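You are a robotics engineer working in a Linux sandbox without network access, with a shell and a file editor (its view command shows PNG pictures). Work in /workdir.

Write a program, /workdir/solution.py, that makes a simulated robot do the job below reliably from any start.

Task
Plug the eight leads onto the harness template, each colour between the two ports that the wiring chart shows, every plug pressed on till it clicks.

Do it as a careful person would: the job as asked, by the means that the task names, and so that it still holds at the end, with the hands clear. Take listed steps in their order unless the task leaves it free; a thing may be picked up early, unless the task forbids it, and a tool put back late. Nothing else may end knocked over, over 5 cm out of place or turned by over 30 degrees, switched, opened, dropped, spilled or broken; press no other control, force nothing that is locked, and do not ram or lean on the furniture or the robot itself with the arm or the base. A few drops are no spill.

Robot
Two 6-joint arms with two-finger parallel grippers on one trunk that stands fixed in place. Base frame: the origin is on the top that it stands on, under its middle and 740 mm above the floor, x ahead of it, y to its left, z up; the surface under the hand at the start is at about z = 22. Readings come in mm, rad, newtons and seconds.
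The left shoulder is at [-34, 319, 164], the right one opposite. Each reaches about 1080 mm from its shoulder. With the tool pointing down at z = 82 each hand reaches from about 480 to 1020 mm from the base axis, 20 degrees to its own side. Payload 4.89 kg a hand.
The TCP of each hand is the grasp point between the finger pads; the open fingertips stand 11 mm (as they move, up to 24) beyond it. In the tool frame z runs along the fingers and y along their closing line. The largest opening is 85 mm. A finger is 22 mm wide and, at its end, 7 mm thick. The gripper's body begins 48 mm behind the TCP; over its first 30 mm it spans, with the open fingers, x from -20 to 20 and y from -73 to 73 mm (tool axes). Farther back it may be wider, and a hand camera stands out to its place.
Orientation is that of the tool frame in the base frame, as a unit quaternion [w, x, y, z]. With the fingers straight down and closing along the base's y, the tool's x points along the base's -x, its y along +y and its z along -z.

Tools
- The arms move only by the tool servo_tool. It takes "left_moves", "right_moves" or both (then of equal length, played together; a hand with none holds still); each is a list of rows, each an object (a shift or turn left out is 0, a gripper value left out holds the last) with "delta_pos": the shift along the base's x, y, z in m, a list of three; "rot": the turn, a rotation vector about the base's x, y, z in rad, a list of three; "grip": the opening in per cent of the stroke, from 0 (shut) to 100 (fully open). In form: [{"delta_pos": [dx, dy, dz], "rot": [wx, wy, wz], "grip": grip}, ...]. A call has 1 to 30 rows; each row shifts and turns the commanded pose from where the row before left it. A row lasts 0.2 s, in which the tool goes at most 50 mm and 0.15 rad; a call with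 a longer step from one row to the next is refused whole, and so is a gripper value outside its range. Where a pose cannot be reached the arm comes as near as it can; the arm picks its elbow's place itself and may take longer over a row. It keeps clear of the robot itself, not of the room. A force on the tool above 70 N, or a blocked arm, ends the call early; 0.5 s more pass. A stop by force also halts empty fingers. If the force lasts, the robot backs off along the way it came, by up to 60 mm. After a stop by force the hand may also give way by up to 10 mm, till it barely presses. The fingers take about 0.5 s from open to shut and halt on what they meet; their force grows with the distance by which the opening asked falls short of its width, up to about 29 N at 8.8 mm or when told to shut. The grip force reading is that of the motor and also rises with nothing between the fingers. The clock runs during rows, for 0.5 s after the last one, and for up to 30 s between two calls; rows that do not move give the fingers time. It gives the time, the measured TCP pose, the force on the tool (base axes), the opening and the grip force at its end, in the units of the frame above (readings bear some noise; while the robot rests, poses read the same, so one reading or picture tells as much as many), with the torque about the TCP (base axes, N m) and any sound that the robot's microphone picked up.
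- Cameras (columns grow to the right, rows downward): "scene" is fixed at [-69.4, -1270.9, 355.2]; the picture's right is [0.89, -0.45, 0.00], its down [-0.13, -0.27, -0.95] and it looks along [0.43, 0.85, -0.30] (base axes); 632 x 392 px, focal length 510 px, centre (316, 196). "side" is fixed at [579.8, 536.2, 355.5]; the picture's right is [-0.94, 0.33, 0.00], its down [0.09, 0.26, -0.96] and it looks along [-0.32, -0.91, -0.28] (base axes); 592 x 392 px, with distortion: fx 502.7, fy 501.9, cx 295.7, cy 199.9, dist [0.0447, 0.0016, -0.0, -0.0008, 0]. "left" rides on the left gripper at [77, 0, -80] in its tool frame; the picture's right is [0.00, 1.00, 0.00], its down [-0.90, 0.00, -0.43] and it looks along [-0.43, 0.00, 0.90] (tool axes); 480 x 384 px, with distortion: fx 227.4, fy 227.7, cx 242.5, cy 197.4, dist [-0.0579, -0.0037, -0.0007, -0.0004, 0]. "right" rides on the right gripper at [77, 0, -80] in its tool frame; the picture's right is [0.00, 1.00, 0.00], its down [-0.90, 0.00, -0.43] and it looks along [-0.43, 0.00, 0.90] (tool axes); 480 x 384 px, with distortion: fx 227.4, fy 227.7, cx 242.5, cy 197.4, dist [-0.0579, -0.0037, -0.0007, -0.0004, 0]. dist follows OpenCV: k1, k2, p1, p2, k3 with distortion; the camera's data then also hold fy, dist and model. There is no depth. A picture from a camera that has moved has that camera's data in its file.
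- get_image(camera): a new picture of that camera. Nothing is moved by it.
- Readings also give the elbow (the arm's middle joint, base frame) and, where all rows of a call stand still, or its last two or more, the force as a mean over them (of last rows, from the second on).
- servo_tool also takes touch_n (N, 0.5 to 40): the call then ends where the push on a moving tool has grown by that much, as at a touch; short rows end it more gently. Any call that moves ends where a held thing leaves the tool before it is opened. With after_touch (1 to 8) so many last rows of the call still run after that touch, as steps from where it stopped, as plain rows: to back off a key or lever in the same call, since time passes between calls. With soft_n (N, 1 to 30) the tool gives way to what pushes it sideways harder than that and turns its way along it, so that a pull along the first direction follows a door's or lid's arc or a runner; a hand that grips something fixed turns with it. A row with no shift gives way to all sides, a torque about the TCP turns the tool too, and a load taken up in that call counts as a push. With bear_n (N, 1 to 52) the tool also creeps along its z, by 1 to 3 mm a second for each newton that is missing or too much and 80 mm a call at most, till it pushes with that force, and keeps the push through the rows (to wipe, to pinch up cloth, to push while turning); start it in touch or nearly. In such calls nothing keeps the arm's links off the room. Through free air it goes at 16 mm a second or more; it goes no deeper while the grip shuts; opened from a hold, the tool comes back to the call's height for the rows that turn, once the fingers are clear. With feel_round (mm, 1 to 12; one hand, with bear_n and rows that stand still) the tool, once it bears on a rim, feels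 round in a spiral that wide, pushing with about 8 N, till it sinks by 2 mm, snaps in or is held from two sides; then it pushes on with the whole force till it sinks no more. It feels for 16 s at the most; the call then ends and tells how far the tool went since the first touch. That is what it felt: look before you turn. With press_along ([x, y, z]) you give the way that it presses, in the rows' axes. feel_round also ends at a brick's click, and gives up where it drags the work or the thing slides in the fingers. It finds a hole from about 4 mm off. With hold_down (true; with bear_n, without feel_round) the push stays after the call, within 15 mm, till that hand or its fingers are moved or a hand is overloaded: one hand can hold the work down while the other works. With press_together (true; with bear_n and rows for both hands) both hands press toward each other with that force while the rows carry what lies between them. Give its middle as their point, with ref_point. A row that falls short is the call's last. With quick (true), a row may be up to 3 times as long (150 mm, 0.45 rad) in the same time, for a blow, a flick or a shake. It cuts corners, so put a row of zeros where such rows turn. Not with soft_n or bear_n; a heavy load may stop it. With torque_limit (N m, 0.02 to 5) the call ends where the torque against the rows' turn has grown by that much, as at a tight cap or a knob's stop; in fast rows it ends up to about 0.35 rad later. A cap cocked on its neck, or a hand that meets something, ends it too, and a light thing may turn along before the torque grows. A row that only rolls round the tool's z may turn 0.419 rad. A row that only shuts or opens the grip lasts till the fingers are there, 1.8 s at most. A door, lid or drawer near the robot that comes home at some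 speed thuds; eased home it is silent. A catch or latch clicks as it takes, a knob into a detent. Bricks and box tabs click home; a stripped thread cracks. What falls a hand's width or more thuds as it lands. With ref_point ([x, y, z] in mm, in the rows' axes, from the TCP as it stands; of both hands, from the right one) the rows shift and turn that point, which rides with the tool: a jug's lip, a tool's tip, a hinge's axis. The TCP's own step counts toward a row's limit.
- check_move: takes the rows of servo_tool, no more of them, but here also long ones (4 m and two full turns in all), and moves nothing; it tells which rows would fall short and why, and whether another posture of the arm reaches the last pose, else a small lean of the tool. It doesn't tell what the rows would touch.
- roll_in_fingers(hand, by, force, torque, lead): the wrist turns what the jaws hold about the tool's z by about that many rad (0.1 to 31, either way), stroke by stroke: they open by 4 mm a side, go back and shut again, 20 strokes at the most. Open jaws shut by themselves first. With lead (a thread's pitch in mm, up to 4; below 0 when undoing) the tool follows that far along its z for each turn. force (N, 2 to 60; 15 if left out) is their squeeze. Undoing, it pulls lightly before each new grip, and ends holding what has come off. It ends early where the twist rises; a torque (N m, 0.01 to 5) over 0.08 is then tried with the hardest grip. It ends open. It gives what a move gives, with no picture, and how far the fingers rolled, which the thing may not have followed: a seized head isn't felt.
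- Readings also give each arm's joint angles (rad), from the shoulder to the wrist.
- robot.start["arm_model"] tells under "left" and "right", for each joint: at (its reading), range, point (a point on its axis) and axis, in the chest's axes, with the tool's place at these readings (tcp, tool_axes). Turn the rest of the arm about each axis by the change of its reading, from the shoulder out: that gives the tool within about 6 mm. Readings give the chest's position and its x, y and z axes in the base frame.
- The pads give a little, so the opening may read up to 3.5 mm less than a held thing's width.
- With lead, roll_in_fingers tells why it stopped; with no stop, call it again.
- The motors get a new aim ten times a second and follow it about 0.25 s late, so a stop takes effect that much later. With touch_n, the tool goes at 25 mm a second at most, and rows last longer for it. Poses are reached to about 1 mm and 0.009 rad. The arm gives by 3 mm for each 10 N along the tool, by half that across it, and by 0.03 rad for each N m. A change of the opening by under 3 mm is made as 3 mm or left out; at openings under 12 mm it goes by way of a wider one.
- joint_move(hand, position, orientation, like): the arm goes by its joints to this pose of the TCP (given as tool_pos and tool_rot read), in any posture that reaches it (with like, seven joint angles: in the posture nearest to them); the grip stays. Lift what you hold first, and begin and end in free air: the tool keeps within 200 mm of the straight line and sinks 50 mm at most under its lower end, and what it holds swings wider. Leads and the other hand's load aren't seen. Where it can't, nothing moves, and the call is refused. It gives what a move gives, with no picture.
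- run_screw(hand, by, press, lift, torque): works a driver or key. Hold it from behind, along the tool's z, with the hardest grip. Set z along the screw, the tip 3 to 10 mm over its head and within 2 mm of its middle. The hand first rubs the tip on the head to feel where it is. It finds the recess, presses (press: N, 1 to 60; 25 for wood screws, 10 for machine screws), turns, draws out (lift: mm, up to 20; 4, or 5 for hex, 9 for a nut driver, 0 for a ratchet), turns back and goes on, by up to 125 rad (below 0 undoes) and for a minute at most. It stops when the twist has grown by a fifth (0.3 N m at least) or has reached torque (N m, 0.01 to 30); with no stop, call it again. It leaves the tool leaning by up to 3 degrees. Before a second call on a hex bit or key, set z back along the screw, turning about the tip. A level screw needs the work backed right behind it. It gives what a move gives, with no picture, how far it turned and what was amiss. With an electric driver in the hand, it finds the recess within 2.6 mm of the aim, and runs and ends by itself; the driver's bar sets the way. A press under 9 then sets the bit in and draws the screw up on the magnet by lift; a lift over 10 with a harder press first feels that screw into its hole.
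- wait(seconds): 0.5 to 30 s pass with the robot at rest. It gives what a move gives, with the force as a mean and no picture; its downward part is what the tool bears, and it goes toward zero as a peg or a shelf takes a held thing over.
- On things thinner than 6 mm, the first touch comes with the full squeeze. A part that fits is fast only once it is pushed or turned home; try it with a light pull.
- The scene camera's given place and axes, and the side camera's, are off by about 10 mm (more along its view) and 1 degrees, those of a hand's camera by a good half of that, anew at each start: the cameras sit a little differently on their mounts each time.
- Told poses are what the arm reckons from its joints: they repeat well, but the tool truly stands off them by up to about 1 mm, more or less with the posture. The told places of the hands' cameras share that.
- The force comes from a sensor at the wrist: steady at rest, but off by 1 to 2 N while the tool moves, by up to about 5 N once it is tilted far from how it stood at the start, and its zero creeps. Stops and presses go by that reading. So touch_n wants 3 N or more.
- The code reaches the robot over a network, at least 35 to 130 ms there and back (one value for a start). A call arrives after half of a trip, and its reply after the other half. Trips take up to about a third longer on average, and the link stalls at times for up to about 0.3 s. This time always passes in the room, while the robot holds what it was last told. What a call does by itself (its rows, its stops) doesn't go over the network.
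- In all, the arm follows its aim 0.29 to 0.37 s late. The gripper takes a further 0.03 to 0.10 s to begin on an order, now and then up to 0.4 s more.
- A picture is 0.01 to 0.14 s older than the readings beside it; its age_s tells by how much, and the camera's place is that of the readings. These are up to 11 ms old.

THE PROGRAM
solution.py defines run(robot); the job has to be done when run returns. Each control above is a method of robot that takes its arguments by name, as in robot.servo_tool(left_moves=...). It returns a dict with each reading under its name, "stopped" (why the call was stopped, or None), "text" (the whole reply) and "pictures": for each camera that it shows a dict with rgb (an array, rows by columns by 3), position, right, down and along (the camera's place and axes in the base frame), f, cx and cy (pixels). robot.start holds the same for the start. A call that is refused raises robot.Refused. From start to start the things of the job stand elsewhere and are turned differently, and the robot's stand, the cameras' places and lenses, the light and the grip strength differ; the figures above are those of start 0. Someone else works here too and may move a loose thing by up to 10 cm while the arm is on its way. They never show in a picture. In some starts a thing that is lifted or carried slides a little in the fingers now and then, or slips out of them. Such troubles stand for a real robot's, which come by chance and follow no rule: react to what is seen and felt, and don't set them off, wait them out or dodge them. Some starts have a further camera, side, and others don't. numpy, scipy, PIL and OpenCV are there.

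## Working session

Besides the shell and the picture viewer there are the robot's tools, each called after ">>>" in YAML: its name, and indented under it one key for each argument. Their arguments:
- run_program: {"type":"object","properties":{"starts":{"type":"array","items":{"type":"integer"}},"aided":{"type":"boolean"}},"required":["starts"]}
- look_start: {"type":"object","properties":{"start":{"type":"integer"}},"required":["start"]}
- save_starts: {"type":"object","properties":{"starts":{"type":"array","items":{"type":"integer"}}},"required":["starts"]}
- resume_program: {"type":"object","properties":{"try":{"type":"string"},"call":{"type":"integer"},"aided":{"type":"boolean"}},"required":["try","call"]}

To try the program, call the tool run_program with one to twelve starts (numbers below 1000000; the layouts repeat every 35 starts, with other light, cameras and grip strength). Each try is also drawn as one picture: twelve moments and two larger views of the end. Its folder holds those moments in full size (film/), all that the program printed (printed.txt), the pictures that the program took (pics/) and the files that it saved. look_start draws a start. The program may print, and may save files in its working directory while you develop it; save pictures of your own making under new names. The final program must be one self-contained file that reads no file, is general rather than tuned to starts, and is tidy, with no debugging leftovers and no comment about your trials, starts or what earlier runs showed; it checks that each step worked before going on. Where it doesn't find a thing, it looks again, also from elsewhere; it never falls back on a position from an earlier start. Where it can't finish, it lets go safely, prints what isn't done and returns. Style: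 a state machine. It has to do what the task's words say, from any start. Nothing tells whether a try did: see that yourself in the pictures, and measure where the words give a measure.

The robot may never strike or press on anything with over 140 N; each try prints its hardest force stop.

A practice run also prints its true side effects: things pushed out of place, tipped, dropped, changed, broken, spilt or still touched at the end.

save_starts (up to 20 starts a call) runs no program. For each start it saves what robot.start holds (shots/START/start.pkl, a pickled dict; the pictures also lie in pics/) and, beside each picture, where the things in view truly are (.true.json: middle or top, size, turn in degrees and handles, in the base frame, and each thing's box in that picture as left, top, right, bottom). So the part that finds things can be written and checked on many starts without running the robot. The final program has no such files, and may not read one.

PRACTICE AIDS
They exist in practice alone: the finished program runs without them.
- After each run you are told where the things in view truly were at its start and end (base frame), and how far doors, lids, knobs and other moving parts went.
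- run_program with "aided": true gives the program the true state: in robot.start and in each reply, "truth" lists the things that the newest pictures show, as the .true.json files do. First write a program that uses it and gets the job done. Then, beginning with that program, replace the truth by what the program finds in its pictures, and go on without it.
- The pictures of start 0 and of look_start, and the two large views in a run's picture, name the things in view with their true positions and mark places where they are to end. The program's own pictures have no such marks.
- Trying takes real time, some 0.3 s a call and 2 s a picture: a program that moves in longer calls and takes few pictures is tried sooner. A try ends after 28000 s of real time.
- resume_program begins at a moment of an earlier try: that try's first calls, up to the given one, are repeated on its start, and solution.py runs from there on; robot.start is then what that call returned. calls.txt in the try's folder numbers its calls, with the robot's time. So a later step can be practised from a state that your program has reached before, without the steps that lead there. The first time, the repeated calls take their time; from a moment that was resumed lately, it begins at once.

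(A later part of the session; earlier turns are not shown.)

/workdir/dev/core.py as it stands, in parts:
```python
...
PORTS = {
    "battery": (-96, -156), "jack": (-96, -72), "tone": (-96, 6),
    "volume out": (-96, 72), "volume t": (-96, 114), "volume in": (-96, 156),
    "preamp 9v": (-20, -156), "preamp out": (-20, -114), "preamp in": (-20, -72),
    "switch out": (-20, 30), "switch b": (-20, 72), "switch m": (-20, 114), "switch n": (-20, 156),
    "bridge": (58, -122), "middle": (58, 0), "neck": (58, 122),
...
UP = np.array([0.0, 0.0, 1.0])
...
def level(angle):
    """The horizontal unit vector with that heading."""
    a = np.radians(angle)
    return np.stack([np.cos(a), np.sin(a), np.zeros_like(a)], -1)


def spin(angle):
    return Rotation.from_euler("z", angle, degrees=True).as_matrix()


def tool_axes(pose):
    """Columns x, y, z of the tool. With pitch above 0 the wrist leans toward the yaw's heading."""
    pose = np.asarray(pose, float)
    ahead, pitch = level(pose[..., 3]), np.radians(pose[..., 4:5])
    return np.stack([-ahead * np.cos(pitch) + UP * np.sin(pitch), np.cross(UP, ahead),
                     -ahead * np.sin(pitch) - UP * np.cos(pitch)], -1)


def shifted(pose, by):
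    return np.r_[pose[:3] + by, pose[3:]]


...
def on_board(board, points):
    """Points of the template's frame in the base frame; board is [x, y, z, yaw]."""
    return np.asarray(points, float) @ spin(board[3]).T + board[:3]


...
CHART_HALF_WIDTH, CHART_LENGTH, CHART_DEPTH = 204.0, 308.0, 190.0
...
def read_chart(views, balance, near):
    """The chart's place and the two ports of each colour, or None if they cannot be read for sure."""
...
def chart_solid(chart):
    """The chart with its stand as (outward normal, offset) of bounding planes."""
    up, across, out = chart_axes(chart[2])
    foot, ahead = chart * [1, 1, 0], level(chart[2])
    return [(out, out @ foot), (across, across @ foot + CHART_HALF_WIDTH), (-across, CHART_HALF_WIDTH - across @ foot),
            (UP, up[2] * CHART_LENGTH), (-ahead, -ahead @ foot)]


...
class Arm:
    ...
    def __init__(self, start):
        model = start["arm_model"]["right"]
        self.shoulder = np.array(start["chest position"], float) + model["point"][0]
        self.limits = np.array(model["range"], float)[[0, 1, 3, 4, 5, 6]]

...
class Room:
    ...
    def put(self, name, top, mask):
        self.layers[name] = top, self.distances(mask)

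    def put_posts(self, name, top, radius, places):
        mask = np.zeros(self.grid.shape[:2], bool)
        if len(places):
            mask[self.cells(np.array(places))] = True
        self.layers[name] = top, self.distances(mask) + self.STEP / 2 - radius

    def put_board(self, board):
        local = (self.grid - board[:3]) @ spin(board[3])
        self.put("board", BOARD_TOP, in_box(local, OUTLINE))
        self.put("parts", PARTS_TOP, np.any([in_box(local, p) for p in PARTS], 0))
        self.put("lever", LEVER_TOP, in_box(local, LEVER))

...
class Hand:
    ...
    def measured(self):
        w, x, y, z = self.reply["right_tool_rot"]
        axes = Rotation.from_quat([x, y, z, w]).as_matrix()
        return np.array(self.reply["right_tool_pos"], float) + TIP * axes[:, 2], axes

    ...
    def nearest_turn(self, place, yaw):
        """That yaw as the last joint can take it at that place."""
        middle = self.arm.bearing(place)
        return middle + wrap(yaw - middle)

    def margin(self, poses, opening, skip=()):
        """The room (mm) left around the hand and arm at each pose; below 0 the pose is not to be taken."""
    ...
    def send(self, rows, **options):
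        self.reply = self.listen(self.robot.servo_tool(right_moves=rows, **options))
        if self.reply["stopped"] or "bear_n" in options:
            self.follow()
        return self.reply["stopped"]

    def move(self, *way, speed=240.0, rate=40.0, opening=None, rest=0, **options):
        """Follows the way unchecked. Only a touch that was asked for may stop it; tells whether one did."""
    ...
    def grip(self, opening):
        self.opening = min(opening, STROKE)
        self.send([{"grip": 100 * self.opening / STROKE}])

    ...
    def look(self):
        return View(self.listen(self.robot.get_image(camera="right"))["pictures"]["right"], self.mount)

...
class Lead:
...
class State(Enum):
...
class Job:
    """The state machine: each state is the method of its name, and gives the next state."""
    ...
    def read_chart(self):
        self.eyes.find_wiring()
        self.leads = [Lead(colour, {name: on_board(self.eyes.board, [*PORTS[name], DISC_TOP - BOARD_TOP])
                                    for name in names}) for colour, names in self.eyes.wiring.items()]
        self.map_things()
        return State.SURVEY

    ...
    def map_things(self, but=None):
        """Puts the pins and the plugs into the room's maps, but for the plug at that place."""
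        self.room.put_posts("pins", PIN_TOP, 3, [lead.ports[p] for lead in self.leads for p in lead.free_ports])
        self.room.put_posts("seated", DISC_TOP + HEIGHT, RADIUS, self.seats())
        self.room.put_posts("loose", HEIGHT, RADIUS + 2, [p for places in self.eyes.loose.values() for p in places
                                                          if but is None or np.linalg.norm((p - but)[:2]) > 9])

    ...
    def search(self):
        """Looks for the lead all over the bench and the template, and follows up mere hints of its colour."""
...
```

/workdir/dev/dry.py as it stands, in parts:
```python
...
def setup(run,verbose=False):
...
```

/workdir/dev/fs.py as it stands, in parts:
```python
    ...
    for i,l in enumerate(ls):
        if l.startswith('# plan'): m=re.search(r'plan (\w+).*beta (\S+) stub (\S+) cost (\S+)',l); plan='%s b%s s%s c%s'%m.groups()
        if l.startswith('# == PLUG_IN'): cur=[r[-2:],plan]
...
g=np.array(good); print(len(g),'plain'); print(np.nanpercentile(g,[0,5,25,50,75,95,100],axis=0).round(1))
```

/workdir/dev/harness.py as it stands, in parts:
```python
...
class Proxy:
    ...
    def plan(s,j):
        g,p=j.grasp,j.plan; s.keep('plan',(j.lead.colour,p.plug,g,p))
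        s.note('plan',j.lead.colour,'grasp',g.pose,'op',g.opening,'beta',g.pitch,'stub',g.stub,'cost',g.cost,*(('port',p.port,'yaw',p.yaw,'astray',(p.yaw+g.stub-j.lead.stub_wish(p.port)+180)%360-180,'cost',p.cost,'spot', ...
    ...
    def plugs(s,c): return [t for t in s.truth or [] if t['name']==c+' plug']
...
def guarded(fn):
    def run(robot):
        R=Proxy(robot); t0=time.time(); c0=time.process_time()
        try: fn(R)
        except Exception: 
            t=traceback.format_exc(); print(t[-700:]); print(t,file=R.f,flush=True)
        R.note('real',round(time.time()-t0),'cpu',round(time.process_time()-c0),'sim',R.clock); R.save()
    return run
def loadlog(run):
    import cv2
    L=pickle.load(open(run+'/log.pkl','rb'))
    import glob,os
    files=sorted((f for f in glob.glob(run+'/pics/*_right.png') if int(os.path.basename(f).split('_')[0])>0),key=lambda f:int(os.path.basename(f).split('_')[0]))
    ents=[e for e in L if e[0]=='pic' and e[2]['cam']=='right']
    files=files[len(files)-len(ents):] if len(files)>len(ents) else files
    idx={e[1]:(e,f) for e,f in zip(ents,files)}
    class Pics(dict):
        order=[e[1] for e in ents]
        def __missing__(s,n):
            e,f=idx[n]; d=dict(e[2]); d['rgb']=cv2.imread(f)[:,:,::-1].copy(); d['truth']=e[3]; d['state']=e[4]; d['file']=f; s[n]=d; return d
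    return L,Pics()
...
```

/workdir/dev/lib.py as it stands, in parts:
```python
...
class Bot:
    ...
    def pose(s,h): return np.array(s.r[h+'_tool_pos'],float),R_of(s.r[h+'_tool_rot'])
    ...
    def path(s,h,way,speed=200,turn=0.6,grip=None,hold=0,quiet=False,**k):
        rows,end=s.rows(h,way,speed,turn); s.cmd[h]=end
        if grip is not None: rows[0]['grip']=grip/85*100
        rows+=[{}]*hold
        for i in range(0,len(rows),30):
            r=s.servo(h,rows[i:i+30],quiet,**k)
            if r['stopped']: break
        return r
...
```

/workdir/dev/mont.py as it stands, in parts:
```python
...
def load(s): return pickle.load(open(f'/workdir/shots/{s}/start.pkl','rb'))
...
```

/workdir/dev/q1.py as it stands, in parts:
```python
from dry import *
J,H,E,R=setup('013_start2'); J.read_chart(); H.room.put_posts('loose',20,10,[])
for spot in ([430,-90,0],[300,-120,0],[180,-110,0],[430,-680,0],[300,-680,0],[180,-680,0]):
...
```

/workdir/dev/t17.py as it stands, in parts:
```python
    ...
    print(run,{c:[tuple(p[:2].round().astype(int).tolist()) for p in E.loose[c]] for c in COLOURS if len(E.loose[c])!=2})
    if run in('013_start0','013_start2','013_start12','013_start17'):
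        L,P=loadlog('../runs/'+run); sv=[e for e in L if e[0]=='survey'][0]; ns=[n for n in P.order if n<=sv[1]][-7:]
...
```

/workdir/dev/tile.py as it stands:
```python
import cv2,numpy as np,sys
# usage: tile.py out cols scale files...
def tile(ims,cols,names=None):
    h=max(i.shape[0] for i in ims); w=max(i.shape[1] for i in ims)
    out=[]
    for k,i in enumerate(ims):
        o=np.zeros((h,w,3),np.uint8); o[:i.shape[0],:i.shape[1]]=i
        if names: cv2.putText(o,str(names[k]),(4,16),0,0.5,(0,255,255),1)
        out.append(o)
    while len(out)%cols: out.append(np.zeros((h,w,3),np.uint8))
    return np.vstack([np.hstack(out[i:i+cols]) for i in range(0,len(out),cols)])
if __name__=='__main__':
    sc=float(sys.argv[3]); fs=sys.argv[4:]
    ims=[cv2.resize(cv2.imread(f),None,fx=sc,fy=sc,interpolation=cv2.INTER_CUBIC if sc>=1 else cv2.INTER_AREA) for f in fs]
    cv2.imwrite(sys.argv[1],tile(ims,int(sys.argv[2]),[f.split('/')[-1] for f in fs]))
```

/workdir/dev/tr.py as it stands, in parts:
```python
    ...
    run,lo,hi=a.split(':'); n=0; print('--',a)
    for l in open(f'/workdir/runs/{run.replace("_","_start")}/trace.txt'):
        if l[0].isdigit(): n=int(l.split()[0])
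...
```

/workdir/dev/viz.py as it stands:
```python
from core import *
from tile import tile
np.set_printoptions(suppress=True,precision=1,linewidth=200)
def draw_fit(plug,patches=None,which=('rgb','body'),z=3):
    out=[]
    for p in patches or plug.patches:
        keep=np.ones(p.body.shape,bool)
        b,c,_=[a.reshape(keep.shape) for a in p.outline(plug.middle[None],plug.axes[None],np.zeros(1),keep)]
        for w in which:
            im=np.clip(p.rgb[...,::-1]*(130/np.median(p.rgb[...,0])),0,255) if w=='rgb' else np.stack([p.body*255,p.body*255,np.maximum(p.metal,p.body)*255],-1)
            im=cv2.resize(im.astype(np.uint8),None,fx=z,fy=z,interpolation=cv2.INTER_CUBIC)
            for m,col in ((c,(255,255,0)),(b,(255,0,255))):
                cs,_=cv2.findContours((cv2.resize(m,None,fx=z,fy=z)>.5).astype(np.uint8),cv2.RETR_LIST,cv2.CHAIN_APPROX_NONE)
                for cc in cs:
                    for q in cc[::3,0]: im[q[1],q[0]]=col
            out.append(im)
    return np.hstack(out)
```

View /workdir/dev/a.png

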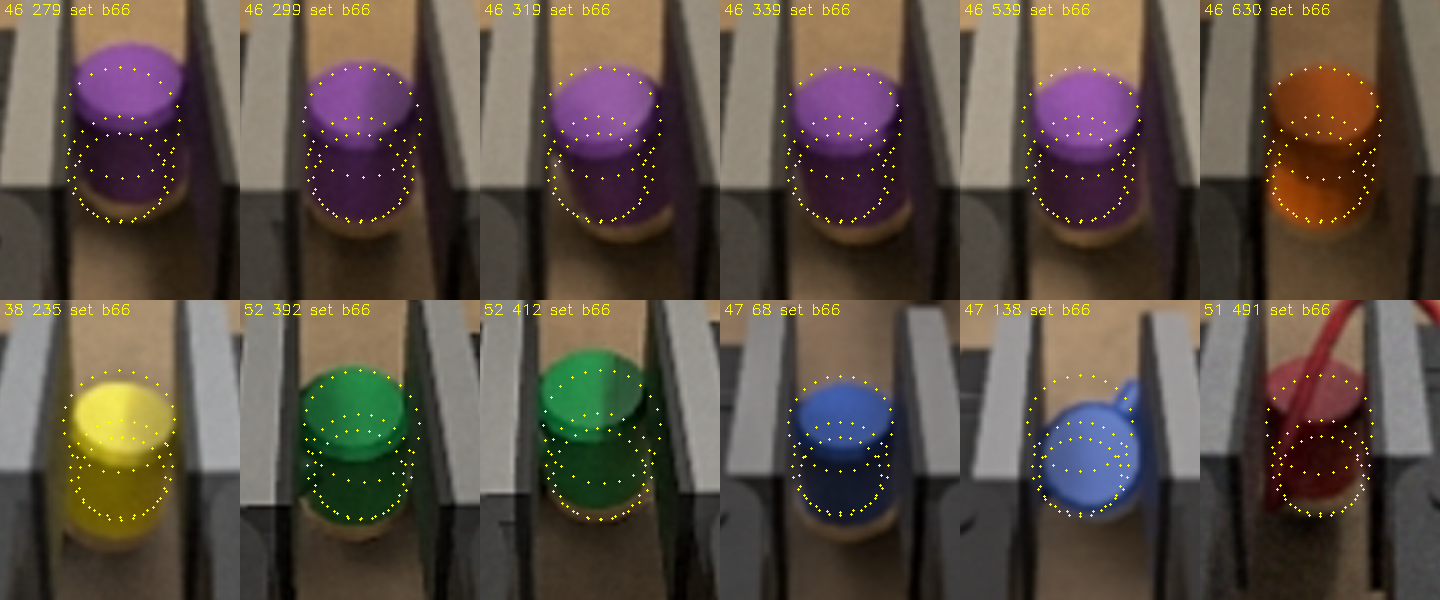

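```bash
cd /workdir/dev; cat t12.py | head -30; cat > k1.py <<'E'
from dry import *
for run in ('013_start2','013_start17'):
    J,H,E,R=setup(run); J.read_chart()
    print(run,E.board)
    for name,xy in PORTS.items():
        place=on_board(E.board,[*xy,4])
        H.room.put_posts('seated',46,8,[on_board(E.board,[*q,4]) for n,q in PORTS.items() if n!=name])
        H.room.put_posts('loose',20,8,[])
        out=[]
        for pitch in (84,76,68,60,50):
            yaws=H.nearest_turn(place,np.arange(-180,180,10.)); ok=np.ones(len(yaws),bool)
            for h in (2,36):
                poses=[]
                for y in yaws:
                    ax=tool_axes([0,0,0,y,pitch]); poses.append(np.r_[place+UP*(h+18)+ax@[9,0,4],y,pitch])
                ok&=H.margin(poses,24,skip=('pins',))>1.5
            s=''.join('#' if o else '.' for o in ok); out.append(s)
        print('%-11s'%name,' '.join(out[:4]))
E
python k1.py
```

```text
from viz import *
from harness import loadlog
import pickle,sys
def world(s,run):
    st=pickle.load(open(f'../shots/{s%35}/start.pkl','rb'))
    class R: start=st
    L,P=loadlog(run)
    board,mount,balance=[e for e in L if e[0]=='cal'][0][2]
    bench,bare,loose,clutter,chart=[e for e in L if e[0]=='survey'][0][2]
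    H=Hand(R); E=Eyes(H); H.mount=mount; E.board=board; E.balance=balance; H.room.put_board(board); H.room.put('clutter',50.,clutter); H.room.planes=[chart_solid(chart)]
    E.bench,E.bare,E.loose,E.chart=bench,bare,loose,chart
    return H,E,L,P
def why(H,pose,op):
    poses=pose[None]; slack,own,balls=H.arm.solve(poses); local=hand_points(op); pts=poses[:,None,:3]+local@np.swapaxes(tool_axes(poses),1,2)
    al=np.clip(-local[:,2]*.06-1,0,8); d={'joint':(slack[0]-.06)*100,'own':own[0],'bench':(np.where(local[:,2]<-20,pts[...,2],300*pts[...,2])-al).min()}
    pl=H.room.planes; H.room.planes=[]
    for n in H.room.layers: d[n]=min((H.room.gap(pts,set(H.room.layers)-{n})-al).min(),H.room.gap(balls,set(H.room.layers)-{n}).min()-68)
    H.room.planes=pl; d['chart']=min((H.room.gap(pts,set(H.room.layers))-al).min(),H.room.gap(balls,set(H.room.layers)).min()-68); d['wb']=balls[...,2].min()-68
    return {k:round(float(v)) for k,v in d.items() if v<=0.5}
if __name__=='__main__':
  ims=[]
  for s in (0,2,5,11,12,14,16,17,19):
    H,E,L,P=world(s,f'../runs/013_start{s}')
    al=[p for c in COLOURS for p in E.loose[c]]
    for e in L:
        if e[0]=='exam':
            c,p,ns=e[2]; f=fit_plug([View(P[n],H.mount) for n in ns],E.balance,p,c,0.)
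            if f is None or f.tilt<60: continue
            H.room.put_posts('loose',21,10,[q for q in al if np.linalg.norm(q-p)>6])
            top=heading(f.axis); b=H.arm.bearing(f.middle); out=[]
013_start2 [ 370.6 -383.1   23.1   -0. ]
battery     ......#######....................... ......###########...#.#............. ......################.............. ......#################..#..........
jack        .................................... .........#......#######.#........... .........################........... .........################..#........
tone        .................................... ..............####.##....##......... ...........################......... ...........################..#......
volume out  ...........................##....... ............###.#...#.#.####........ ............################........ ............################........
volume t    ..........................###....... ..............#.#...#.#######....... ............#################....... ............#################..#....
volume in   .......................##....#...... .................############....... ...........##################....... ...........###################......
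preamp 9v   ......########...................... ...#############.................... ...#############......#............. ...###############.####..#..........
preamp out  ...........#........................ .....##########..................... .....##########.......##............ .....#############.#####..#.........
preamp in   .................................... ........###.##.........#............ ......#########.......##............ ......############.######..#........
switch out  .................................... ..........####.........####......... ........#######.......####.......... ........##########.########..#......
switch b    ...........................#........ ..........###...........###......... ........#######.......#####......... ........##########.########.........
switch m    .........................###........ ........####..........######........ ........#######.......######........ ........##########.#########..#..#..
switch n    .......................##........... ............#........#######........ ........#######......#######........ ........##########.#########.....##.
bridge      ......#.#........................... ...##########....................... ...############..................... ....##########.........#..#.###.....
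middle      .................................... ........##.......................... .....########...........#........... .....#########.........###....###...
neck        .........................#.......... ........#...............###......... .......######..........####......... .......#######.........####.....###.
013_start17 [ 322.  -385.9   22.7    0.1]
battery     ......#######....................... ......###########...#............... .......###############.............. .......###############..............
jack        .................................... ................######..#........... ..........###############........... ..........###############...........
tone        .................................... ..............####.##....##......... .............##############......... .............##############.........
volume out  ...........................##....... ................#...#...#####....... ..............###############....... ..............###############.......
volume t    ..........................####...... ..............#.#...#..#######...... ..............################...... ..............################..#...
volume in   ........................#....##..... .................#####.#######...... .............#################...... .............#################......
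preamp 9v   ......########...................... .....###########.................... .....##########.......#............. .....############...###..#..........
preamp out  ...........#........................ ......########...................... ......#########.......#............. .......##########...####..#.........
preamp in   .................................... ........###.##...................... ........#######.......##............ ........#########...#####..#........
switch out  .................................... ..........####.........####......... ..........#####.......#####......... ..........#######...#######..#......
switch b    ...........................#........ ..........###...........####........ ..........###...........####........ ..........#######...########..#.....
switch m    .........................####....... ..........##..........######........ ..........#####.......######........ ..........#######...########........
switch n    ........................#........... ............#.........#######....... ..........#####......########....... ..........#######...#########..#....
bridge      ......#.#........................... ...##########....................... ....##########...................... ....##########..............#.......
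middle      .................................... ........##.......................... ......######.............#.......... ......#######...........##..#.......
neck        ...........................#........ .......##................###........ ........####...........####......... ........#####..........#####..#.##..
```

```bash
cd /workdir/dev; sed -n 268,278p ../runs/018_start46/calls.txt | cut -c1-200; cat e8.py | head -40; grep -n "seated" ../runs/018_start46/trace.txt | head; grep -n "plan purple" ../runs/018_start46/trace.txt | head -3
```

```text
268 537.6 s servo_tool
269 537.7 s get_image
270 542.5 s servo_tool
271 544.8 s servo_tool
272 545.8 s servo_tool
273 545.9 s get_image
274 548.2 s servo_tool
275 549.9 s servo_tool
276 551.6 s servo_tool
277 552.9 s servo_tool
278 555.1 s servo_tool
import os; os.environ['OMP_NUM_THREADS']=os.environ['OPENBLAS_NUM_THREADS']='1'
import sys; sys.path.insert(0,'/workdir/dev')
import numpy as np, pickle, time, core, harness
from core import *
def run(robot):
    harness.park(robot)
    hand=Hand(robot); rng=np.random.default_rng(int(abs(robot.start['right_tool_pos'][1])*10))
    hand.move([430,-400,200,0,10],rest=2)
    D=[]; t0=time.time()
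    while len(D)<500 and time.time()-t0<420:
        p=np.array([rng.uniform(130,480),rng.uniform(-760,60),rng.choice([rng.uniform(10,100),rng.uniform(100,380)])])
        goal=np.r_[p,hand.arm.bearing(p)+rng.uniform(-165,165),rng.uniform(-40,65)]
        a=np.r_[p+unit((p-hand.arm.shoulder)*[1,1,0])*160,goal[3],goal[4]*0.3]; a[2]=min(p[2],200)
        poses=np.vstack([np.linspace(hand.pose,a,7)[1:],np.linspace(a,goal,25)[1:]])
        s,o,_=hand.arm.solve(poses)
        if (s<0.03).any() or (o<-15).any(): continue
        rows=[]; pose,axes=hand.pose,hand.axes
        for q in poses:
            ax=tool_axes(q); sh=q[:3]-pose[:3]-TIP*(ax-axes)[:,2]
            rows.append({"delta_pos":list(sh/1000),"rot":list(Rotation.from_matrix(ax@axes.T).as_rotvec())}); pose,axes=q,ax
        t=time.time(); r=robot.check_move(right_moves=rows)
        D.append((poses,r['text'],time.time()-t))
    print(len(D),np.mean([d[2] for d in D]),{k:v for k,v in r.items() if k!='pictures'})
    pickle.dump(D,open('cm.pkl','wb'))
75:# seated white switch n
115:# seated white neck
154:# seated red preamp 9v
193:# seated red battery
232:# seated yellow switch m
286:# seated yellow middle
352:# seated purple volume t
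854:# seated black preamp out
892:# seated black jack
930:# seated orange preamp in
315:# plan purple grasp [465.6 -19.    4.7 -89.    0.5] op 30.0 beta 0.0 stub -160.0 cost 1.65 port volume t yaw -22.34 astray 0.0 cost 2.31 spot [ 176.8 -109.7    0. ]
365:# plan purple grasp [ 180.5 -145.1    3.2  -30.3    0. ] op 36.0 beta 0.0 stub -0.06 cost 0.0 aside [ 207.5 -109.1    2.2  -72.3    0. ] 24.77
395:# plan purple grasp [ 196.7 -123.9    3.2   38.3   -6. ] op 24.0 beta 66 stub -86.89 cost 2.67 aside [ 234.1 -122.    25.5  -11.4   66. ] 12.45
```

```bash
cd /workdir/dev; cat > xp.py <<'E'
import os; os.environ['OMP_NUM_THREADS']=os.environ['OPENBLAS_NUM_THREADS']='1'
import sys; sys.path.insert(0,'/workdir/dev')
import numpy as np, pickle, core, harness, re
from core import *
WIRING=dict(red=('battery','preamp 9v'),black=('jack','preamp out'),orange=('preamp in','volume out'),purple=('tone','volume t'),green=('switch out','volume in'),blue=('bridge','switch b'),yellow=('middle','switch m'),white=('neck','switch n'))
def revive(R,run,n,shut=True):
    """a Job as it stood at call n of that run"""
    d='/workdir/runs/'+run.replace('_','_start'); L=pickle.load(open(d+'/log.pkl','rb')); s=int(run.split('_')[1])
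    R.start=dict(R.start); st=pickle.load(open(f'/workdir/shots/{s%35}/start.pkl','rb'))
    for k in ('arm_model','chest position'): R.start.setdefault(k,st[k])
    J=Job(R); H,E=J.hand,J.eyes
    E.board,H.mount,E.balance=[e for e in L if e[0]=='cal'][0][2]
    E.bench,E.bare,loose,clutter,E.chart=[e for e in L if e[0]=='survey'][0][2]
    H.room.put_board(E.board); H.room.put('clutter',50.,clutter); b=level(E.board[3]); H.room.planes=[chart_solid(E.chart),[(-b,-b@E.chart-CHART_DEPTH)]]
    H.room.put('edge',-100.,H.room.grid[...,1]<-850); E.wiring=WIRING
    J.leads=[Lead(c,{m:on_board(E.board,[*PORTS[m],4]) for m in ms}) for c,ms in WIRING.items()]; by={l.colour:l for l in J.leads}
    k=0; last=None
    for l in open(d+'/trace.txt'):
        if l[0].isdigit(): k=int(l.split()[0])
        if k>n: break
        if l.startswith('# plan') and ' port ' in l: last=float(re.search(r'yaw (\S+)',l)[1])+float(re.search(r'stub (\S+)',l)[1])
        if l.startswith('# options'): c,sd=re.match(r'(\w+)([+-]1)',l.split()[2]).groups(); by[c].side=int(sd)
        if l.startswith('# seated'): w=l.split(); by[w[2]].seated[' '.join(w[3:])]=last
    E.loose={c:([] if by[c].seated else list(p)) for c,p in loose.items()}
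    pl=[e for e in L if e[0]=='plan' and e[1]<=n][-1][2]; J.lead=by[pl[0]]; J.plan=pl[3]; J.resume=State.CHOOSE
    if shut: H.opening=0.0
    J.map_things(); return J
E
cat > x1.py <<'E'
from xp import *
def go(R):
    J=revive(R,'018_46',274); H=J.hand; g=J.grasp; plug=J.plan.plug
    ax=tool_axes(g.pose); piv=(plug.at(18)-g.pose[:3])@ax; print('pivot',piv,H.pose)
    def at(p,yaw,pitch): return np.r_[p-tool_axes([0,0,0,yaw,pitch])@piv,yaw,pitch]
    def say(t): H.look(); print(t,R.n,H.pose,H.force,H.reply['right_moment'],H.width,H.reply['stopped'])
    spot=np.array([215.,-123,0]); yaw=-11
    H.move(at(spot+UP*45,yaw,66),speed=100,rest=2); say('above')
    H.move(at(spot+UP*15,yaw,66),speed=12,touch_n=3); H.send([{}]*3); say('touch')
    for k in range(2):
        H.move(shifted(H.pose,-1*UP)); H.send([{}]*3); say('press')
    for k in range(4):
        H.move(shifted(H.pose,2*level(float(yaw)))); H.send([{}]*3); say('drag')
    H.move(shifted(H.pose,12*UP),speed=25,rest=2); say('lifted')
run=harness.guarded(go)
E
cp x1.py ../solution.py; sed -i '1i import sys; sys.path.insert(0,"/workdir/dev")' ../solution.py
```

```text
(no output)
```

>>> resume_program:
  try: "018_start46"
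  call: 274
  aided: true

```text
start 46: the program ran to its end; ended at 571 s after 25 calls; force stops 0; side effects: sh purple lead a is still touched; picture: runs/019_start46/film.png
truly, at the start (base frame, mm): white lead middle [255.0, -82.0, 6.0]; white plug middle [178.0, -119.0, 10.0], turned 57.0 degrees; white plug middle [338.0, -101.0, 10.0], turned 136.0 degrees; yellow lead middle [263.0, -788.0, 4.0]; yellow plug middle [169.0, -779.0, 10.0], turned 50.0 degrees; yellow plug middle [364.0, -774.0, 8.0], turned -159.0 degrees; blue lead middle [282.0, -605.0, 4.0]; blue plug middle [144.0, -654.0, 10.0], turned 43.0 degrees; blue plug middle [427.0, -625.0, 10.0], turned 149.0 degrees; green lead middle [259.0, -725.0, 5.0]; green plug middle [166.0, -730.0, 9.0], turned 162.0 degrees; green plug middle [386.0, -738.0, 10.0], turned 159.0 degrees; purple lead middle [376.0, 16.0, 5.0]; purple plug middle [285.0, 0.0, 8.0], turned 68.0 degrees; purple plug middle [465.0, -18.0, 10.0], turned 110.0 degrees; orange lead middle [279.0, -695.0, 4.0]
truly, at the end (base frame, mm): white lead middle [406.0, -209.0, 31.0]; white plug middle [352.0, -226.0, 37.0], turned 79.0 degrees; white plug middle [431.0, -261.0, 37.0], turned 45.0 degrees; yellow lead middle [431.0, -301.0, 37.0]; yellow plug middle [354.0, -270.0, 37.0], turned 18.0 degrees; yellow plug middle [432.0, -384.0, 38.0], turned 25.0 degrees; blue lead middle [282.0, -605.0, 4.0]; blue plug middle [144.0, -654.0, 10.0], turned 43.0 degrees; blue plug middle [427.0, -625.0, 10.0], turned 149.0 degrees; green lead middle [259.0, -725.0, 5.0]; green plug middle [166.0, -730.0, 9.0], turned 162.0 degrees; green plug middle [386.0, -738.0, 10.0], turned 159.0 degrees; purple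 lead middle [214.0, -217.0, 31.0]; purple plug middle [220.0, -127.0, 22.0], turned -123.0 degrees; purple plug middle [272.0, -271.0, 37.0], turned 177.0 degrees; orange lead middle [279.0, -695.0, 4.0]
pivot [-8.9 -0.  -4.9] [ 199.4 -129.7   42.7   38.2   -5.7]
above 2 [ 207.4 -121.3   52.   -11.2   65.7] [ 2.4  0.8 -1.6] [0.02, 0.34, 0.21] 16.3 None
touch 5 [ 206.6 -121.6   24.6  -10.7   65.7] [ 2.5  0.7 -0.9] [0.06, 0.36, 0.16] 16.1 None
press 8 [ 206.6 -121.6   23.6  -10.7   65.7] [ 2.9 -0.   2.6] [0.06, 0.44, 0.18] 16.1 None
press 11 [ 206.6 -121.6   22.6  -10.7   65.7] [ 2.7 -2.2  6.8] [0.0, 0.5, 0.24] 16.1 None
drag 14 [ 208.6 -122.    22.6  -10.7   65.7] [-0.   0.4  6.3] [0.07, 0.53, 0.21] 16.1 None
drag 17 [ 210.6 -122.4   22.6  -10.7   65.7] [0.  0.7 6.3] [0.07, 0.49, 0.2] 16.1 None
drag 20 [ 212.5 -122.7   22.6  -10.7   65.7] [-0.2  0.8  2.9] [0.07, 0.43, 0.13] 16.1 None
drag 23 [ 214.5 -123.1   22.6  -10.7   65.7] [0.5 1.8 2.5] [0.1, 0.48, 0.14] 16.1 None
lifted 25 [ 214.6 -123.1   35.3  -10.7   65.8] [ 2.8  0.8 -2.1] [0.07, 0.43, 0.15] 16.1 None
```

```bash
cd /workdir/dev; cat > xv.py <<'E'
import sys,cv2,numpy as np,core
from core import *
from harness import loadlog
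from tile import tile
L,P=loadlog('../runs/'+sys.argv[1].replace('_','_start')); ims=[]
for n in P.order:
    p=P[n]; s=4.0; c=np.array([p['cx']+5,270]) if len(sys.argv)<3 else np.array(sys.argv[2].split(','),float)
    im=cv2.warpAffine(p['rgb'][:,:,::-1].copy(),np.array([[s,0,120-s*c[0]],[0,s,150-s*c[1]]]),(240,300),flags=cv2.INTER_CUBIC)
    cv2.putText(im,f'{n}',(3,14),0,0.5,(0,255,255),1); ims.append(im)
    print(n,[(np.round(t.get('centre',t.get('middle'))),t.get('tilt')) for t in p['truth'] or [] if t['name']==(sys.argv[3] if len(sys.argv)>3 else 'purple')+' plug'])
cv2.imwrite('a.png',tile(ims,6))
E
python xv.py 019_46
```

```text
2 [(array([ 214., -125.,   39.]), 19), (array([ 272., -271.,   37.]), 2)]
5 [(array([ 213., -125.,   12.]), 19), (array([ 272., -271.,   37.]), 2)]
8 [(array([ 213., -125.,   11.]), 19), (array([ 272., -271.,   37.]), 2)]
11 [(array([ 213., -125.,   11.]), 19), (array([ 272., -271.,   37.]), 2)]
14 [(array([ 214., -125.,   11.]), 16), (array([ 272., -271.,   37.]), 2)]
17 [(array([ 215., -125.,   11.]), 13), (array([ 272., -271.,   37.]), 2)]
20 [(array([ 217., -126.,   11.]), 11), (array([ 272., -271.,   37.]), 2)]
23 [(array([ 219., -126.,   11.]), 10), (array([ 272., -271.,   37.]), 2)]
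25 [(array([ 220., -127.,   22.]), 10), (array([ 272., -271.,   37.]), 2)]
```

View /workdir/dev/a.png

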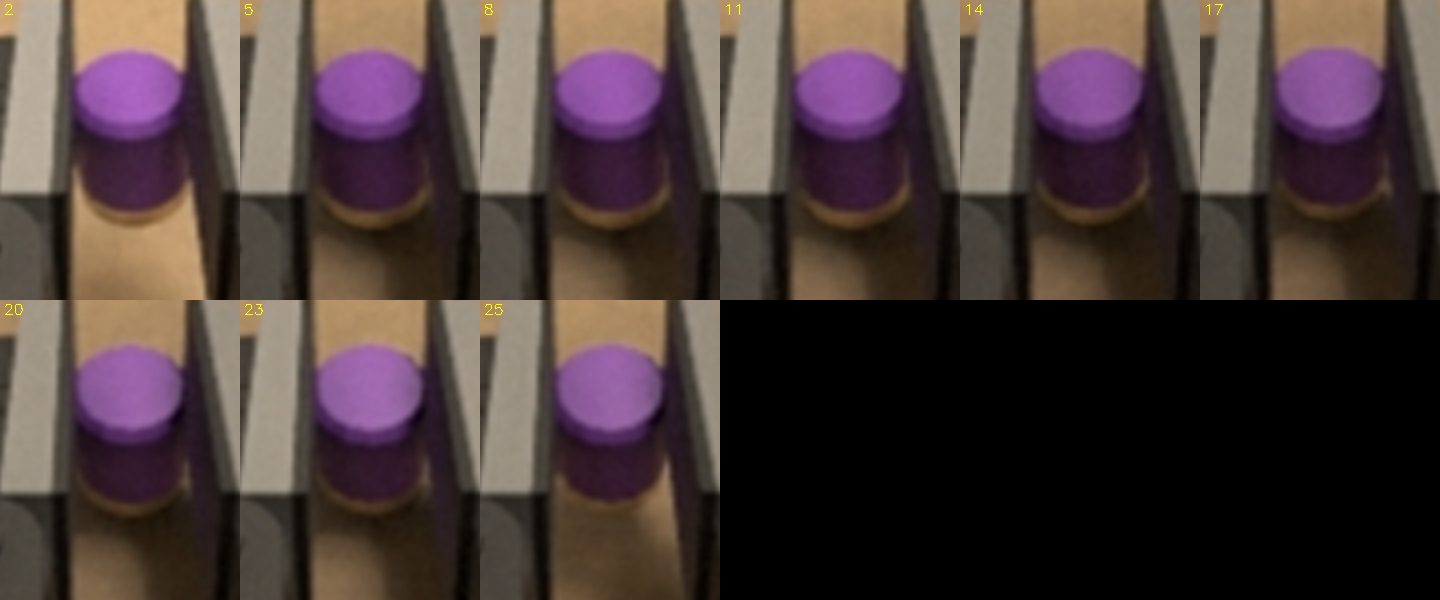

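```bash
cd /workdir/dev; cat > x2.py <<'E'
import sys; sys.path.insert(0,"/workdir/dev")
from xp import *
def go(R):
    J=revive(R,'018_46',274); H=J.hand; g=J.grasp; plug=J.plan.plug
    ax=tool_axes(g.pose); mouth=(plug.at(0)-g.pose[:3])@ax; print('mouth',mouth,H.pose)
    def at(p,yaw,pitch): return np.r_[p-tool_axes([0,0,0,yaw,pitch])@mouth,yaw,pitch]
    port=J.lead.ports['tone']
    def say(t):
        tip,a=H.measured(); H.look(); print(t,R.n,(tip+a@mouth-port)@spin(yaw),H.pose[3:],H.force,H.width,H.clicks,(H.reply['stopped'] or '')[:150])
    yaw,pitch=-40.,68.
    H.move(at(np.array([215,-170,90]),0,30),at(port+UP*60,yaw,pitch),speed=100,rest=2)
    H.move(at(port+UP*14,yaw,pitch),speed=25,touch_n=5); H.send([{}]*3); say('above')
    for k in range(2):
        H.send([{}]*3,bear_n=32,feel_round=4,press_along=[0,0,-1]); say('felt')
        if H.clicks: break
    H.grip(26); say('open')
    H.move(shifted(H.pose,32*UP),speed=60,rest=1); say('up')
run=harness.guarded(go)
E
cp x2.py ../solution.py
```

```text
(no output)
```

>>> resume_program:
  try: "018_start46"
  call: 274
  aided: true

```text
start 46: the program ran to its end; ended at 574 s after 12 calls; force stops 1, the hardest at 101 N; side effects: none; picture: runs/020_start46/film.png
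truly, at the start (base frame, mm): white lead middle [255.0, -82.0, 6.0]; white plug middle [178.0, -119.0, 10.0], turned 57.0 degrees; white plug middle [338.0, -101.0, 10.0], turned 136.0 degrees; yellow lead middle [263.0, -788.0, 4.0]; yellow plug middle [169.0, -779.0, 10.0], turned 50.0 degrees; yellow plug middle [364.0, -774.0, 8.0], turned -159.0 degrees; blue lead middle [282.0, -605.0, 4.0]; blue plug middle [144.0, -654.0, 10.0], turned 43.0 degrees; blue plug middle [427.0, -625.0, 10.0], turned 149.0 degrees; green lead middle [259.0, -725.0, 5.0]; green plug middle [166.0, -730.0, 9.0], turned 162.0 degrees; green plug middle [386.0, -738.0, 10.0], turned 159.0 degrees; purple lead middle [376.0, 16.0, 5.0]; purple plug middle [285.0, 0.0, 8.0], turned 68.0 degrees; purple plug middle [465.0, -18.0, 10.0], turned 110.0 degrees; orange lead middle [279.0, -695.0, 4.0]
truly, at the end (base frame, mm): white lead middle [406.0, -209.0, 31.0]; white plug middle [352.0, -226.0, 37.0], turned 79.0 degrees; white plug middle [431.0, -261.0, 37.0], turned 45.0 degrees; yellow lead middle [431.0, -301.0, 37.0]; yellow plug middle [354.0, -270.0, 37.0], turned 18.0 degrees; yellow plug middle [432.0, -384.0, 38.0], turned 25.0 degrees; blue lead middle [282.0, -605.0, 4.0]; blue plug middle [144.0, -654.0, 10.0], turned 43.0 degrees; blue plug middle [427.0, -625.0, 10.0], turned 149.0 degrees; green lead middle [259.0, -725.0, 5.0]; green plug middle [166.0, -730.0, 9.0], turned 162.0 degrees; green plug middle [386.0, -738.0, 10.0], turned 159.0 degrees; purple lead middle [219.0, -326.0, 18.0]; purple plug middle [244.0, -389.0, 28.0], turned 135.0 degrees; purple plug middle [272.0, -271.0, 37.0], turned 178.0 degrees; orange lead middle [279.0, -695.0, 4.0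]
mouth [-26.9  -0.   -3.4] [ 199.4 -129.7   42.7   38.2   -5.7]
above 4 [ 0.3  1.  14. ] [-40.  68.] [ 1.1  0.5 -0.8] 16.3 0 
felt 6 [ 1.4 -1.6 -0.7] [-39.5  70.9] [1.2 0.8 9.6] 14.8 0 stopped in row 3 (right hand): the force on the tool passed its limit at 101 N (the readings are from after the stop); the commanded pose is now the m
felt 8 [ 0.8 -1.1 -0.4] [-38.1  71.1] [ 2.7 -0.5  8.8] 13.2 0 stopped in row 3 (right hand): it sank and bears again, or is held from two sides; the commanded pose is now the measured one
open 10 [ 0.8 -1.1 -0.4] [-38.1  71.1] [ 2.1  0.3 -0.2] 25.9 0 
up 12 [ 0.5 -1.7 31.2] [-38.1  70.9] [ 1.5  1.1 -0.8] 25.9 0
```

```bash
cd /workdir/dev; python xv.py 020_46
```

```text
4 [(array([ 269., -375.,   51.]), 17), (array([ 272., -271.,   37.]), 2)]
6 [(array([ 266., -375.,   40.]), 53), (array([ 272., -271.,   37.]), 2)]
8 [(array([ 264., -374.,   37.]), 67), (array([ 272., -271.,   37.]), 1)]
10 [(array([ 244., -389.,   28.]), 90), (array([ 272., -271.,   37.]), 1)]
12 [(array([ 244., -389.,   28.]), 90), (array([ 272., -271.,   37.]), 1)]
```

View /workdir/dev/a.png

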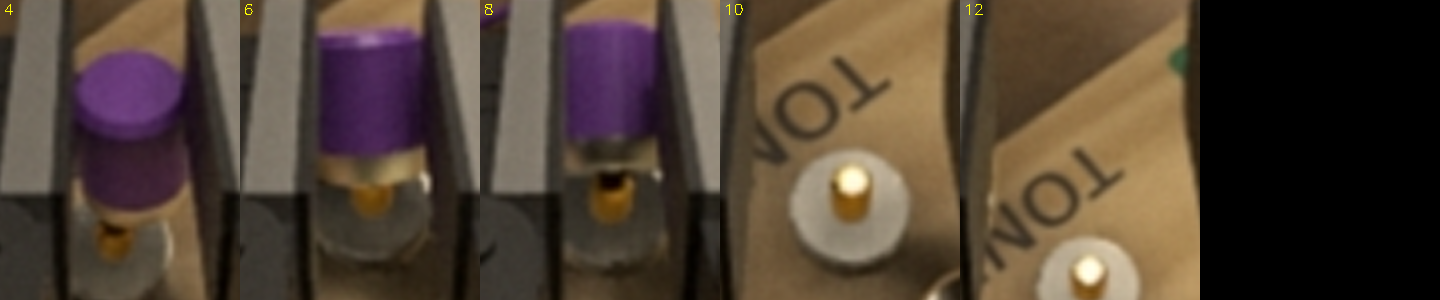

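```bash
cd /workdir/dev; cat > x3.py <<'E'
import sys; sys.path.insert(0,"/workdir/dev")
from xp import *
def go(R):
    J=revive(R,'018_46',274); H=J.hand; g=J.grasp; plug=J.plan.plug
    ax=tool_axes(g.pose); piv=(plug.at(18)-g.pose[:3])@ax
    def at(p,yaw,pitch): return np.r_[p-tool_axes([0,0,0,yaw,pitch])@piv,yaw,pitch]
    def say(t): H.look(); print(t,R.n,H.pose,H.force,H.width,(H.reply['stopped'] or '')[:100],[(t.get('tilt')) for t in R.plugs('purple')])
    spot=np.array([215.,-123,0]); yaw=-11.
    H.move(at(spot+UP*45,yaw,66),speed=100,rest=2)
    H.move(at(spot+UP*15,yaw,66),speed=12,touch_n=3); H.send([{}]*3); say('touch')
    for k in range(2):
        H.send([{}]*2+[{'delta_pos':list(level(yaw)*0.002)}]*4,bear_n=12,press_along=[0,0,-1]); say('drag')
    H.grip(22); say('open')
    H.send([{}]*5); say('wait')
    H.move(shifted(H.pose,25*UP),speed=25,rest=2); say('lifted')
run=harness.guarded(go)
E
cp x3.py ../solution.py
```

```text
(no output)
```

>>> resume_program:
  try: "018_start46"
  call: 274
  aided: true

```text
start 46: the program ran to its end; ended at 566 s after 14 calls; force stops 0; side effects: none; picture: runs/021_start46/film.png
truly, at the start (base frame, mm): white lead middle [255.0, -82.0, 6.0]; white plug middle [178.0, -119.0, 10.0], turned 57.0 degrees; white plug middle [338.0, -101.0, 10.0], turned 136.0 degrees; yellow lead middle [263.0, -788.0, 4.0]; yellow plug middle [169.0, -779.0, 10.0], turned 50.0 degrees; yellow plug middle [364.0, -774.0, 8.0], turned -159.0 degrees; blue lead middle [282.0, -605.0, 4.0]; blue plug middle [144.0, -654.0, 10.0], turned 43.0 degrees; blue plug middle [427.0, -625.0, 10.0], turned 149.0 degrees; green lead middle [259.0, -725.0, 5.0]; green plug middle [166.0, -730.0,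 9.0], turned 162.0 degrees; green plug middle [386.0, -738.0, 10.0], turned 159.0 degrees; purple lead middle [376.0, 16.0, 5.0]; purple plug middle [285.0, 0.0, 8.0], turned 68.0 degrees; purple plug middle [465.0, -18.0, 10.0], turned 110.0 degrees; orange lead middle [279.0, -695.0, 4.0]
truly, at the end (base frame, mm): white lead middle [406.0, -209.0, 31.0]; white plug middle [352.0, -226.0, 37.0], turned 79.0 degrees; white plug middle [431.0, -261.0, 37.0], turned 45.0 degrees; yellow lead middle [431.0, -301.0, 37.0]; yellow plug middle [354.0, -270.0, 37.0], turned 18.0 degrees; yellow plug middle [432.0, -384.0, 38.0], turned 25.0 degrees; blue lead middle [282.0, -605.0, 4.0]; blue plug middle [144.0, -654.0, 10.0], turned 43.0 degrees; blue plug middle [427.0, -625.0, 10.0], turned 149.0 degrees; green lead middle [259.0, -725.0, 5.0]; green plug middle [166.0, -730.0, 9.0], turned 162.0 degrees; green plug middle [386.0, -738.0, 10.0], turned 159.0 degrees; purple lead middle [220.0, -221.0, 13.0]; purple plug middle [210.0, -127.0, 7.0], turned -64.0 degrees; purple plug middle [272.0, -271.0, 37.0], turned 177.0 degrees; orange lead middle [279.0, -695.0, 4.0]
touch 4 [ 206.8 -121.2   24.3  -11.1   65.8] [ 2.8  0.4 -1. ] 16.1  [19, 2]
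drag 6 [ 213.4 -121.9   22.7  -11.    66.6] [-1.3  3.3  7. ] 16.1  [1, 2]
drag 8 [ 219.8 -124.    23.1  -10.9   66.9] [-4.9  1.6 12.1] 16.1  [5, 2]
open 10 [ 219.8 -124.    23.1  -10.9   66.9] [ 2.5  0.4 -1.6] 21.6  [91, 2]
wait 12 [ 219.8 -124.    23.1  -10.9   66.9] [ 2.4  0.4 -1.7] 21.6  [91, 2]
lifted 14 [ 223.  -124.4   45.   -11.    65.9] [ 2.5  0.5 -1.4] 21.6  [91, 2]
```

```bash
cd /workdir/dev; cat > x4.py <<'E'
import sys; sys.path.insert(0,"/workdir/dev")
from xp import *
def go(R):
    J=revive(R,'018_46',274); H=J.hand; g=J.grasp; plug=J.plan.plug
    ax=tool_axes(g.pose); piv=(plug.at(18)-g.pose[:3])@ax
    def at(p,yaw,pitch): return np.r_[p-tool_axes([0,0,0,yaw,pitch])@piv,yaw,pitch]
    def say(t): H.look(); print(t,R.n,H.pose,H.force,H.width,(H.reply['stopped'] or '')[:100],[(t.get('tilt')) for t in R.plugs('purple')])
    spot=np.array([215.,-123,0]); yaw=-11.
    H.move(at(spot+UP*45,yaw,64),speed=100,rest=2)
    H.move(at(spot+UP*15,yaw,64),speed=12,touch_n=3); H.send([{}]*3); say('touch')
    H.send([{}]*3+[{'delta_pos':list(level(yaw)*0.0015)}]*7,bear_n=10,press_along=[0,0,-1]); say('drag')
    tip,a=H.measured(); mouth=(np.r_[(tip+a@piv)[:2],0]-tip)@a; print('mouth',mouth, 'pivot z',(tip+a@piv)[2])
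    def over(p,yaw,pitch=64): return np.r_[p-tool_axes([0,0,0,yaw,pitch])@mouth,yaw,pitch]
    port=J.lead.ports['tone']; H.move(shifted(H.pose,60*UP)); yaw=-60.
    H.move(over(port+UP*60,yaw),speed=100,rest=2); H.move(over(port+UP*12,yaw),speed=25,rest=2); say('above')
    for dx in range(-3,4):
        row=[]
        for dy in range(-3,4):
            d=spin(yaw)@[dx,dy,0]
            H.move(over(port+d+UP*11,yaw),speed=25)
            t=H.move(over(port+d+UP*3,yaw),speed=5,touch_n=3); tip,a=H.measured(); row.append('%4.1f%s'%((tip+a@mouth-port)[2],'t' if t else ' '))
            H.move(over(port+d+UP*11,yaw),speed=25)
        print(dx,*row); say('row')
run=harness.guarded(go)
E
cp x4.py ../solution.py; python fs.py 018 | tail -20
```

```text
51 green b0.0 s0.0 c-0.0 @589 felt [1.2 0.6 3.8] 0 @590 felt [0.8 0.7 3.3] 0 top 4.19 F20.8 OK
51 yellow b-0.0 s-0.0 c0.1 @746 felt [-4.2 -1.2 1.6] 1 OK
51 yellow b15.0 s19.68 c0.94 @838 felt [ 2.8 -1. 0.9] 1 OK
51 white b-15.0 s-180.0 c0.33 @893 felt [-2.2 -0.9 -4.4] 1 OK
52 red b-30.0 s20.0 c1.9 @86 felt [-3.2 -0.7 0.3] 1 OK
52 blue b0.0 s-180.0 c-0.0 @137 felt [-2.8 -1.4 -3.7] 1 OK
52 black b-0.0 s0.0 c0.2 @162 felt [-2. 0.2 3.1] 0 @163 felt [-2.2 0.3 0.8] 0 top 1.68 F11.9 OK
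52 black b-30.0 s0.0 c1.18 @196 felt [-3.9 -1. -2.9] 1 OK
52 purple b-15.0 s-0.0 c0.43 @273 felt [-0.3 -1.5 5.2] 0 @274 felt [-0.5 -1.5 5. ] 0 top 4.57 F20. OK
52 white b-25.0 s-177.76 c2.59 @520 felt [-1. -0.9 -0.1] 0 @521 felt [-0.9 -1. -0.6] 0 top 3.28 F12.3 OK
52 yellow b-0.0 s0.0 c0.1 @577 felt [ 3.5 1.2 -2. ] 1 OK
52 yellow b0.0 s-160.7 c0.51 @624 felt [-1.9 -1.4 -4. ] 1 OK
57 plain
[[-2.2 -1.5 -5.8  1.   nan  nan]
 [-1.8 -1.4 -5.6  1.   nan  nan]
 [-0.8 -0.8 -4.6  1.   nan  nan]
 [ 0.1  0.1 -3.8  1.   nan  nan]
 [ 0.8  0.6 -2.7  1.   nan  nan]
 [ 1.5  1.3  0.8  1.   nan  nan]
 [ 2.   2.   1.9  1.   nan  nan]]
numpy/lib/_nanfunctions_impl.py:1617: RuntimeWarning: All-NaN slice encountered
  return fnb._ureduce(a,
```

>>> resume_program:
  try: "018_start46"
  call: 274
  aided: true

```text
start 46: the program ran to its end; ended at 750 s after 164 calls; force stops 0; side effects: sh purple lead a is still touched; picture: runs/022_start46/film.png
truly, at the start (base frame, mm): white lead middle [255.0, -82.0, 6.0]; white plug middle [178.0, -119.0, 10.0], turned 57.0 degrees; white plug middle [338.0, -101.0, 10.0], turned 136.0 degrees; yellow lead middle [263.0, -788.0, 4.0]; yellow plug middle [169.0, -779.0, 10.0], turned 50.0 degrees; yellow plug middle [364.0, -774.0, 8.0], turned -159.0 degrees; blue lead middle [282.0, -605.0, 4.0]; blue plug middle [144.0, -654.0, 10.0], turned 43.0 degrees; blue plug middle [427.0, -625.0, 10.0], turned 149.0 degrees; green lead middle [259.0, -725.0, 5.0]; green plug middle [166.0, -730.0, 9.0], turned 162.0 degrees; green plug middle [386.0, -738.0, 10.0], turned 159.0 degrees; purple lead middle [376.0, 16.0, 5.0]; purple plug middle [285.0, 0.0, 8.0], turned 68.0 degrees; purple plug middle [465.0,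 -18.0, 10.0], turned 110.0 degrees; orange lead middle [279.0, -695.0, 4.0]
truly, at the end (base frame, mm): white lead middle [406.0, -209.0, 31.0]; white plug middle [352.0, -226.0, 37.0], turned 79.0 degrees; white plug middle [431.0, -261.0, 37.0], turned 45.0 degrees; yellow lead middle [431.0, -301.0, 37.0]; yellow plug middle [354.0, -270.0, 37.0], turned 18.0 degrees; yellow plug middle [432.0, -384.0, 38.0], turned 25.0 degrees; blue lead middle [282.0, -605.0, 4.0]; blue plug middle [144.0, -654.0, 10.0], turned 43.0 degrees; blue plug middle [427.0, -625.0, 10.0], turned 149.0 degrees; green lead middle [259.0, -725.0, 5.0]; green plug middle [166.0, -730.0, 9.0], turned 162.0 degrees; green plug middle [386.0, -738.0, 10.0], turned 159.0 degrees; purple lead middle [232.0, -333.0, 40.0]; purple plug middle [275.0, -377.0, 49.0], turned -170.0 degrees; purple plug middle [272.0, -271.0, 37.0], turned 178.0 degrees; orange lead middle [279.0, -695.0, 4.0]
touch 4 [ 207.3 -121.2   24.2  -11.    63.9] [ 2.7  0.4 -0.7] 16.1  [21, 2]
drag 6 [ 215.4 -122.4   23.   -11.    64.7] [-2.8  3.4  7.2] 16.1  [2, 2]
mouth [-24.3  -0.1   2.4] pivot z 17.035485538089148
above 10 [ 272.4 -369.8   61.   -60.1   63.9] [0.3 0.7 0.7] 16.1  [1, 2]
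-3  7.2t  7.0t  7.0t  7.0t  7.1t  7.0t  7.1t
row 32 [ 272.3 -366.1   60.8  -60.    64. ] [-0.1  0.3 -0.2] 16.1  [1, 1]
-2  7.0t  6.9t  6.9t  6.8t  7.0t  7.0t  7.1t
row 54 [ 272.8 -367.    60.8  -60.    64. ] [-0.2  0.   0.3] 16.1  [2, 1]
-1  6.8t  6.9t  6.7t  6.9t  6.9t  6.8t  6.8t
row 76 [ 273.3 -367.9   60.8  -60.    64. ] [0.2 0.5 0. ] 16.1  [3, 1]
0  6.7t  6.6t  6.6t  6.7t  7.0t  6.7t  6.8t
row 98 [ 273.8 -368.7   60.8  -60.    64. ] [0.3 0.7 0.4] 16.1  [4, 1]
1  6.5t  6.6t  6.8t  6.7t  6.7t  6.6t  6.8t
row 120 [ 274.3 -369.6   60.8  -60.    64. ] [0.3 0.5 0.3] 16.1  [5, 1]
2  7.8t  6.3t  6.5t  6.6t  6.4t  7.0t  7.0t
row 142 [ 274.8 -370.5   60.8  -60.    64. ] [0.3 0.7 0.6] 15.6  [5, 0]
3  7.8t  6.2t  7.4t  7.6t  6.7t  7.0t  6.9t
row 164 [ 275.3 -371.3   60.8  -60.    64. ] [0.5 0.6 0.3] 15.6  [6, 0]
```

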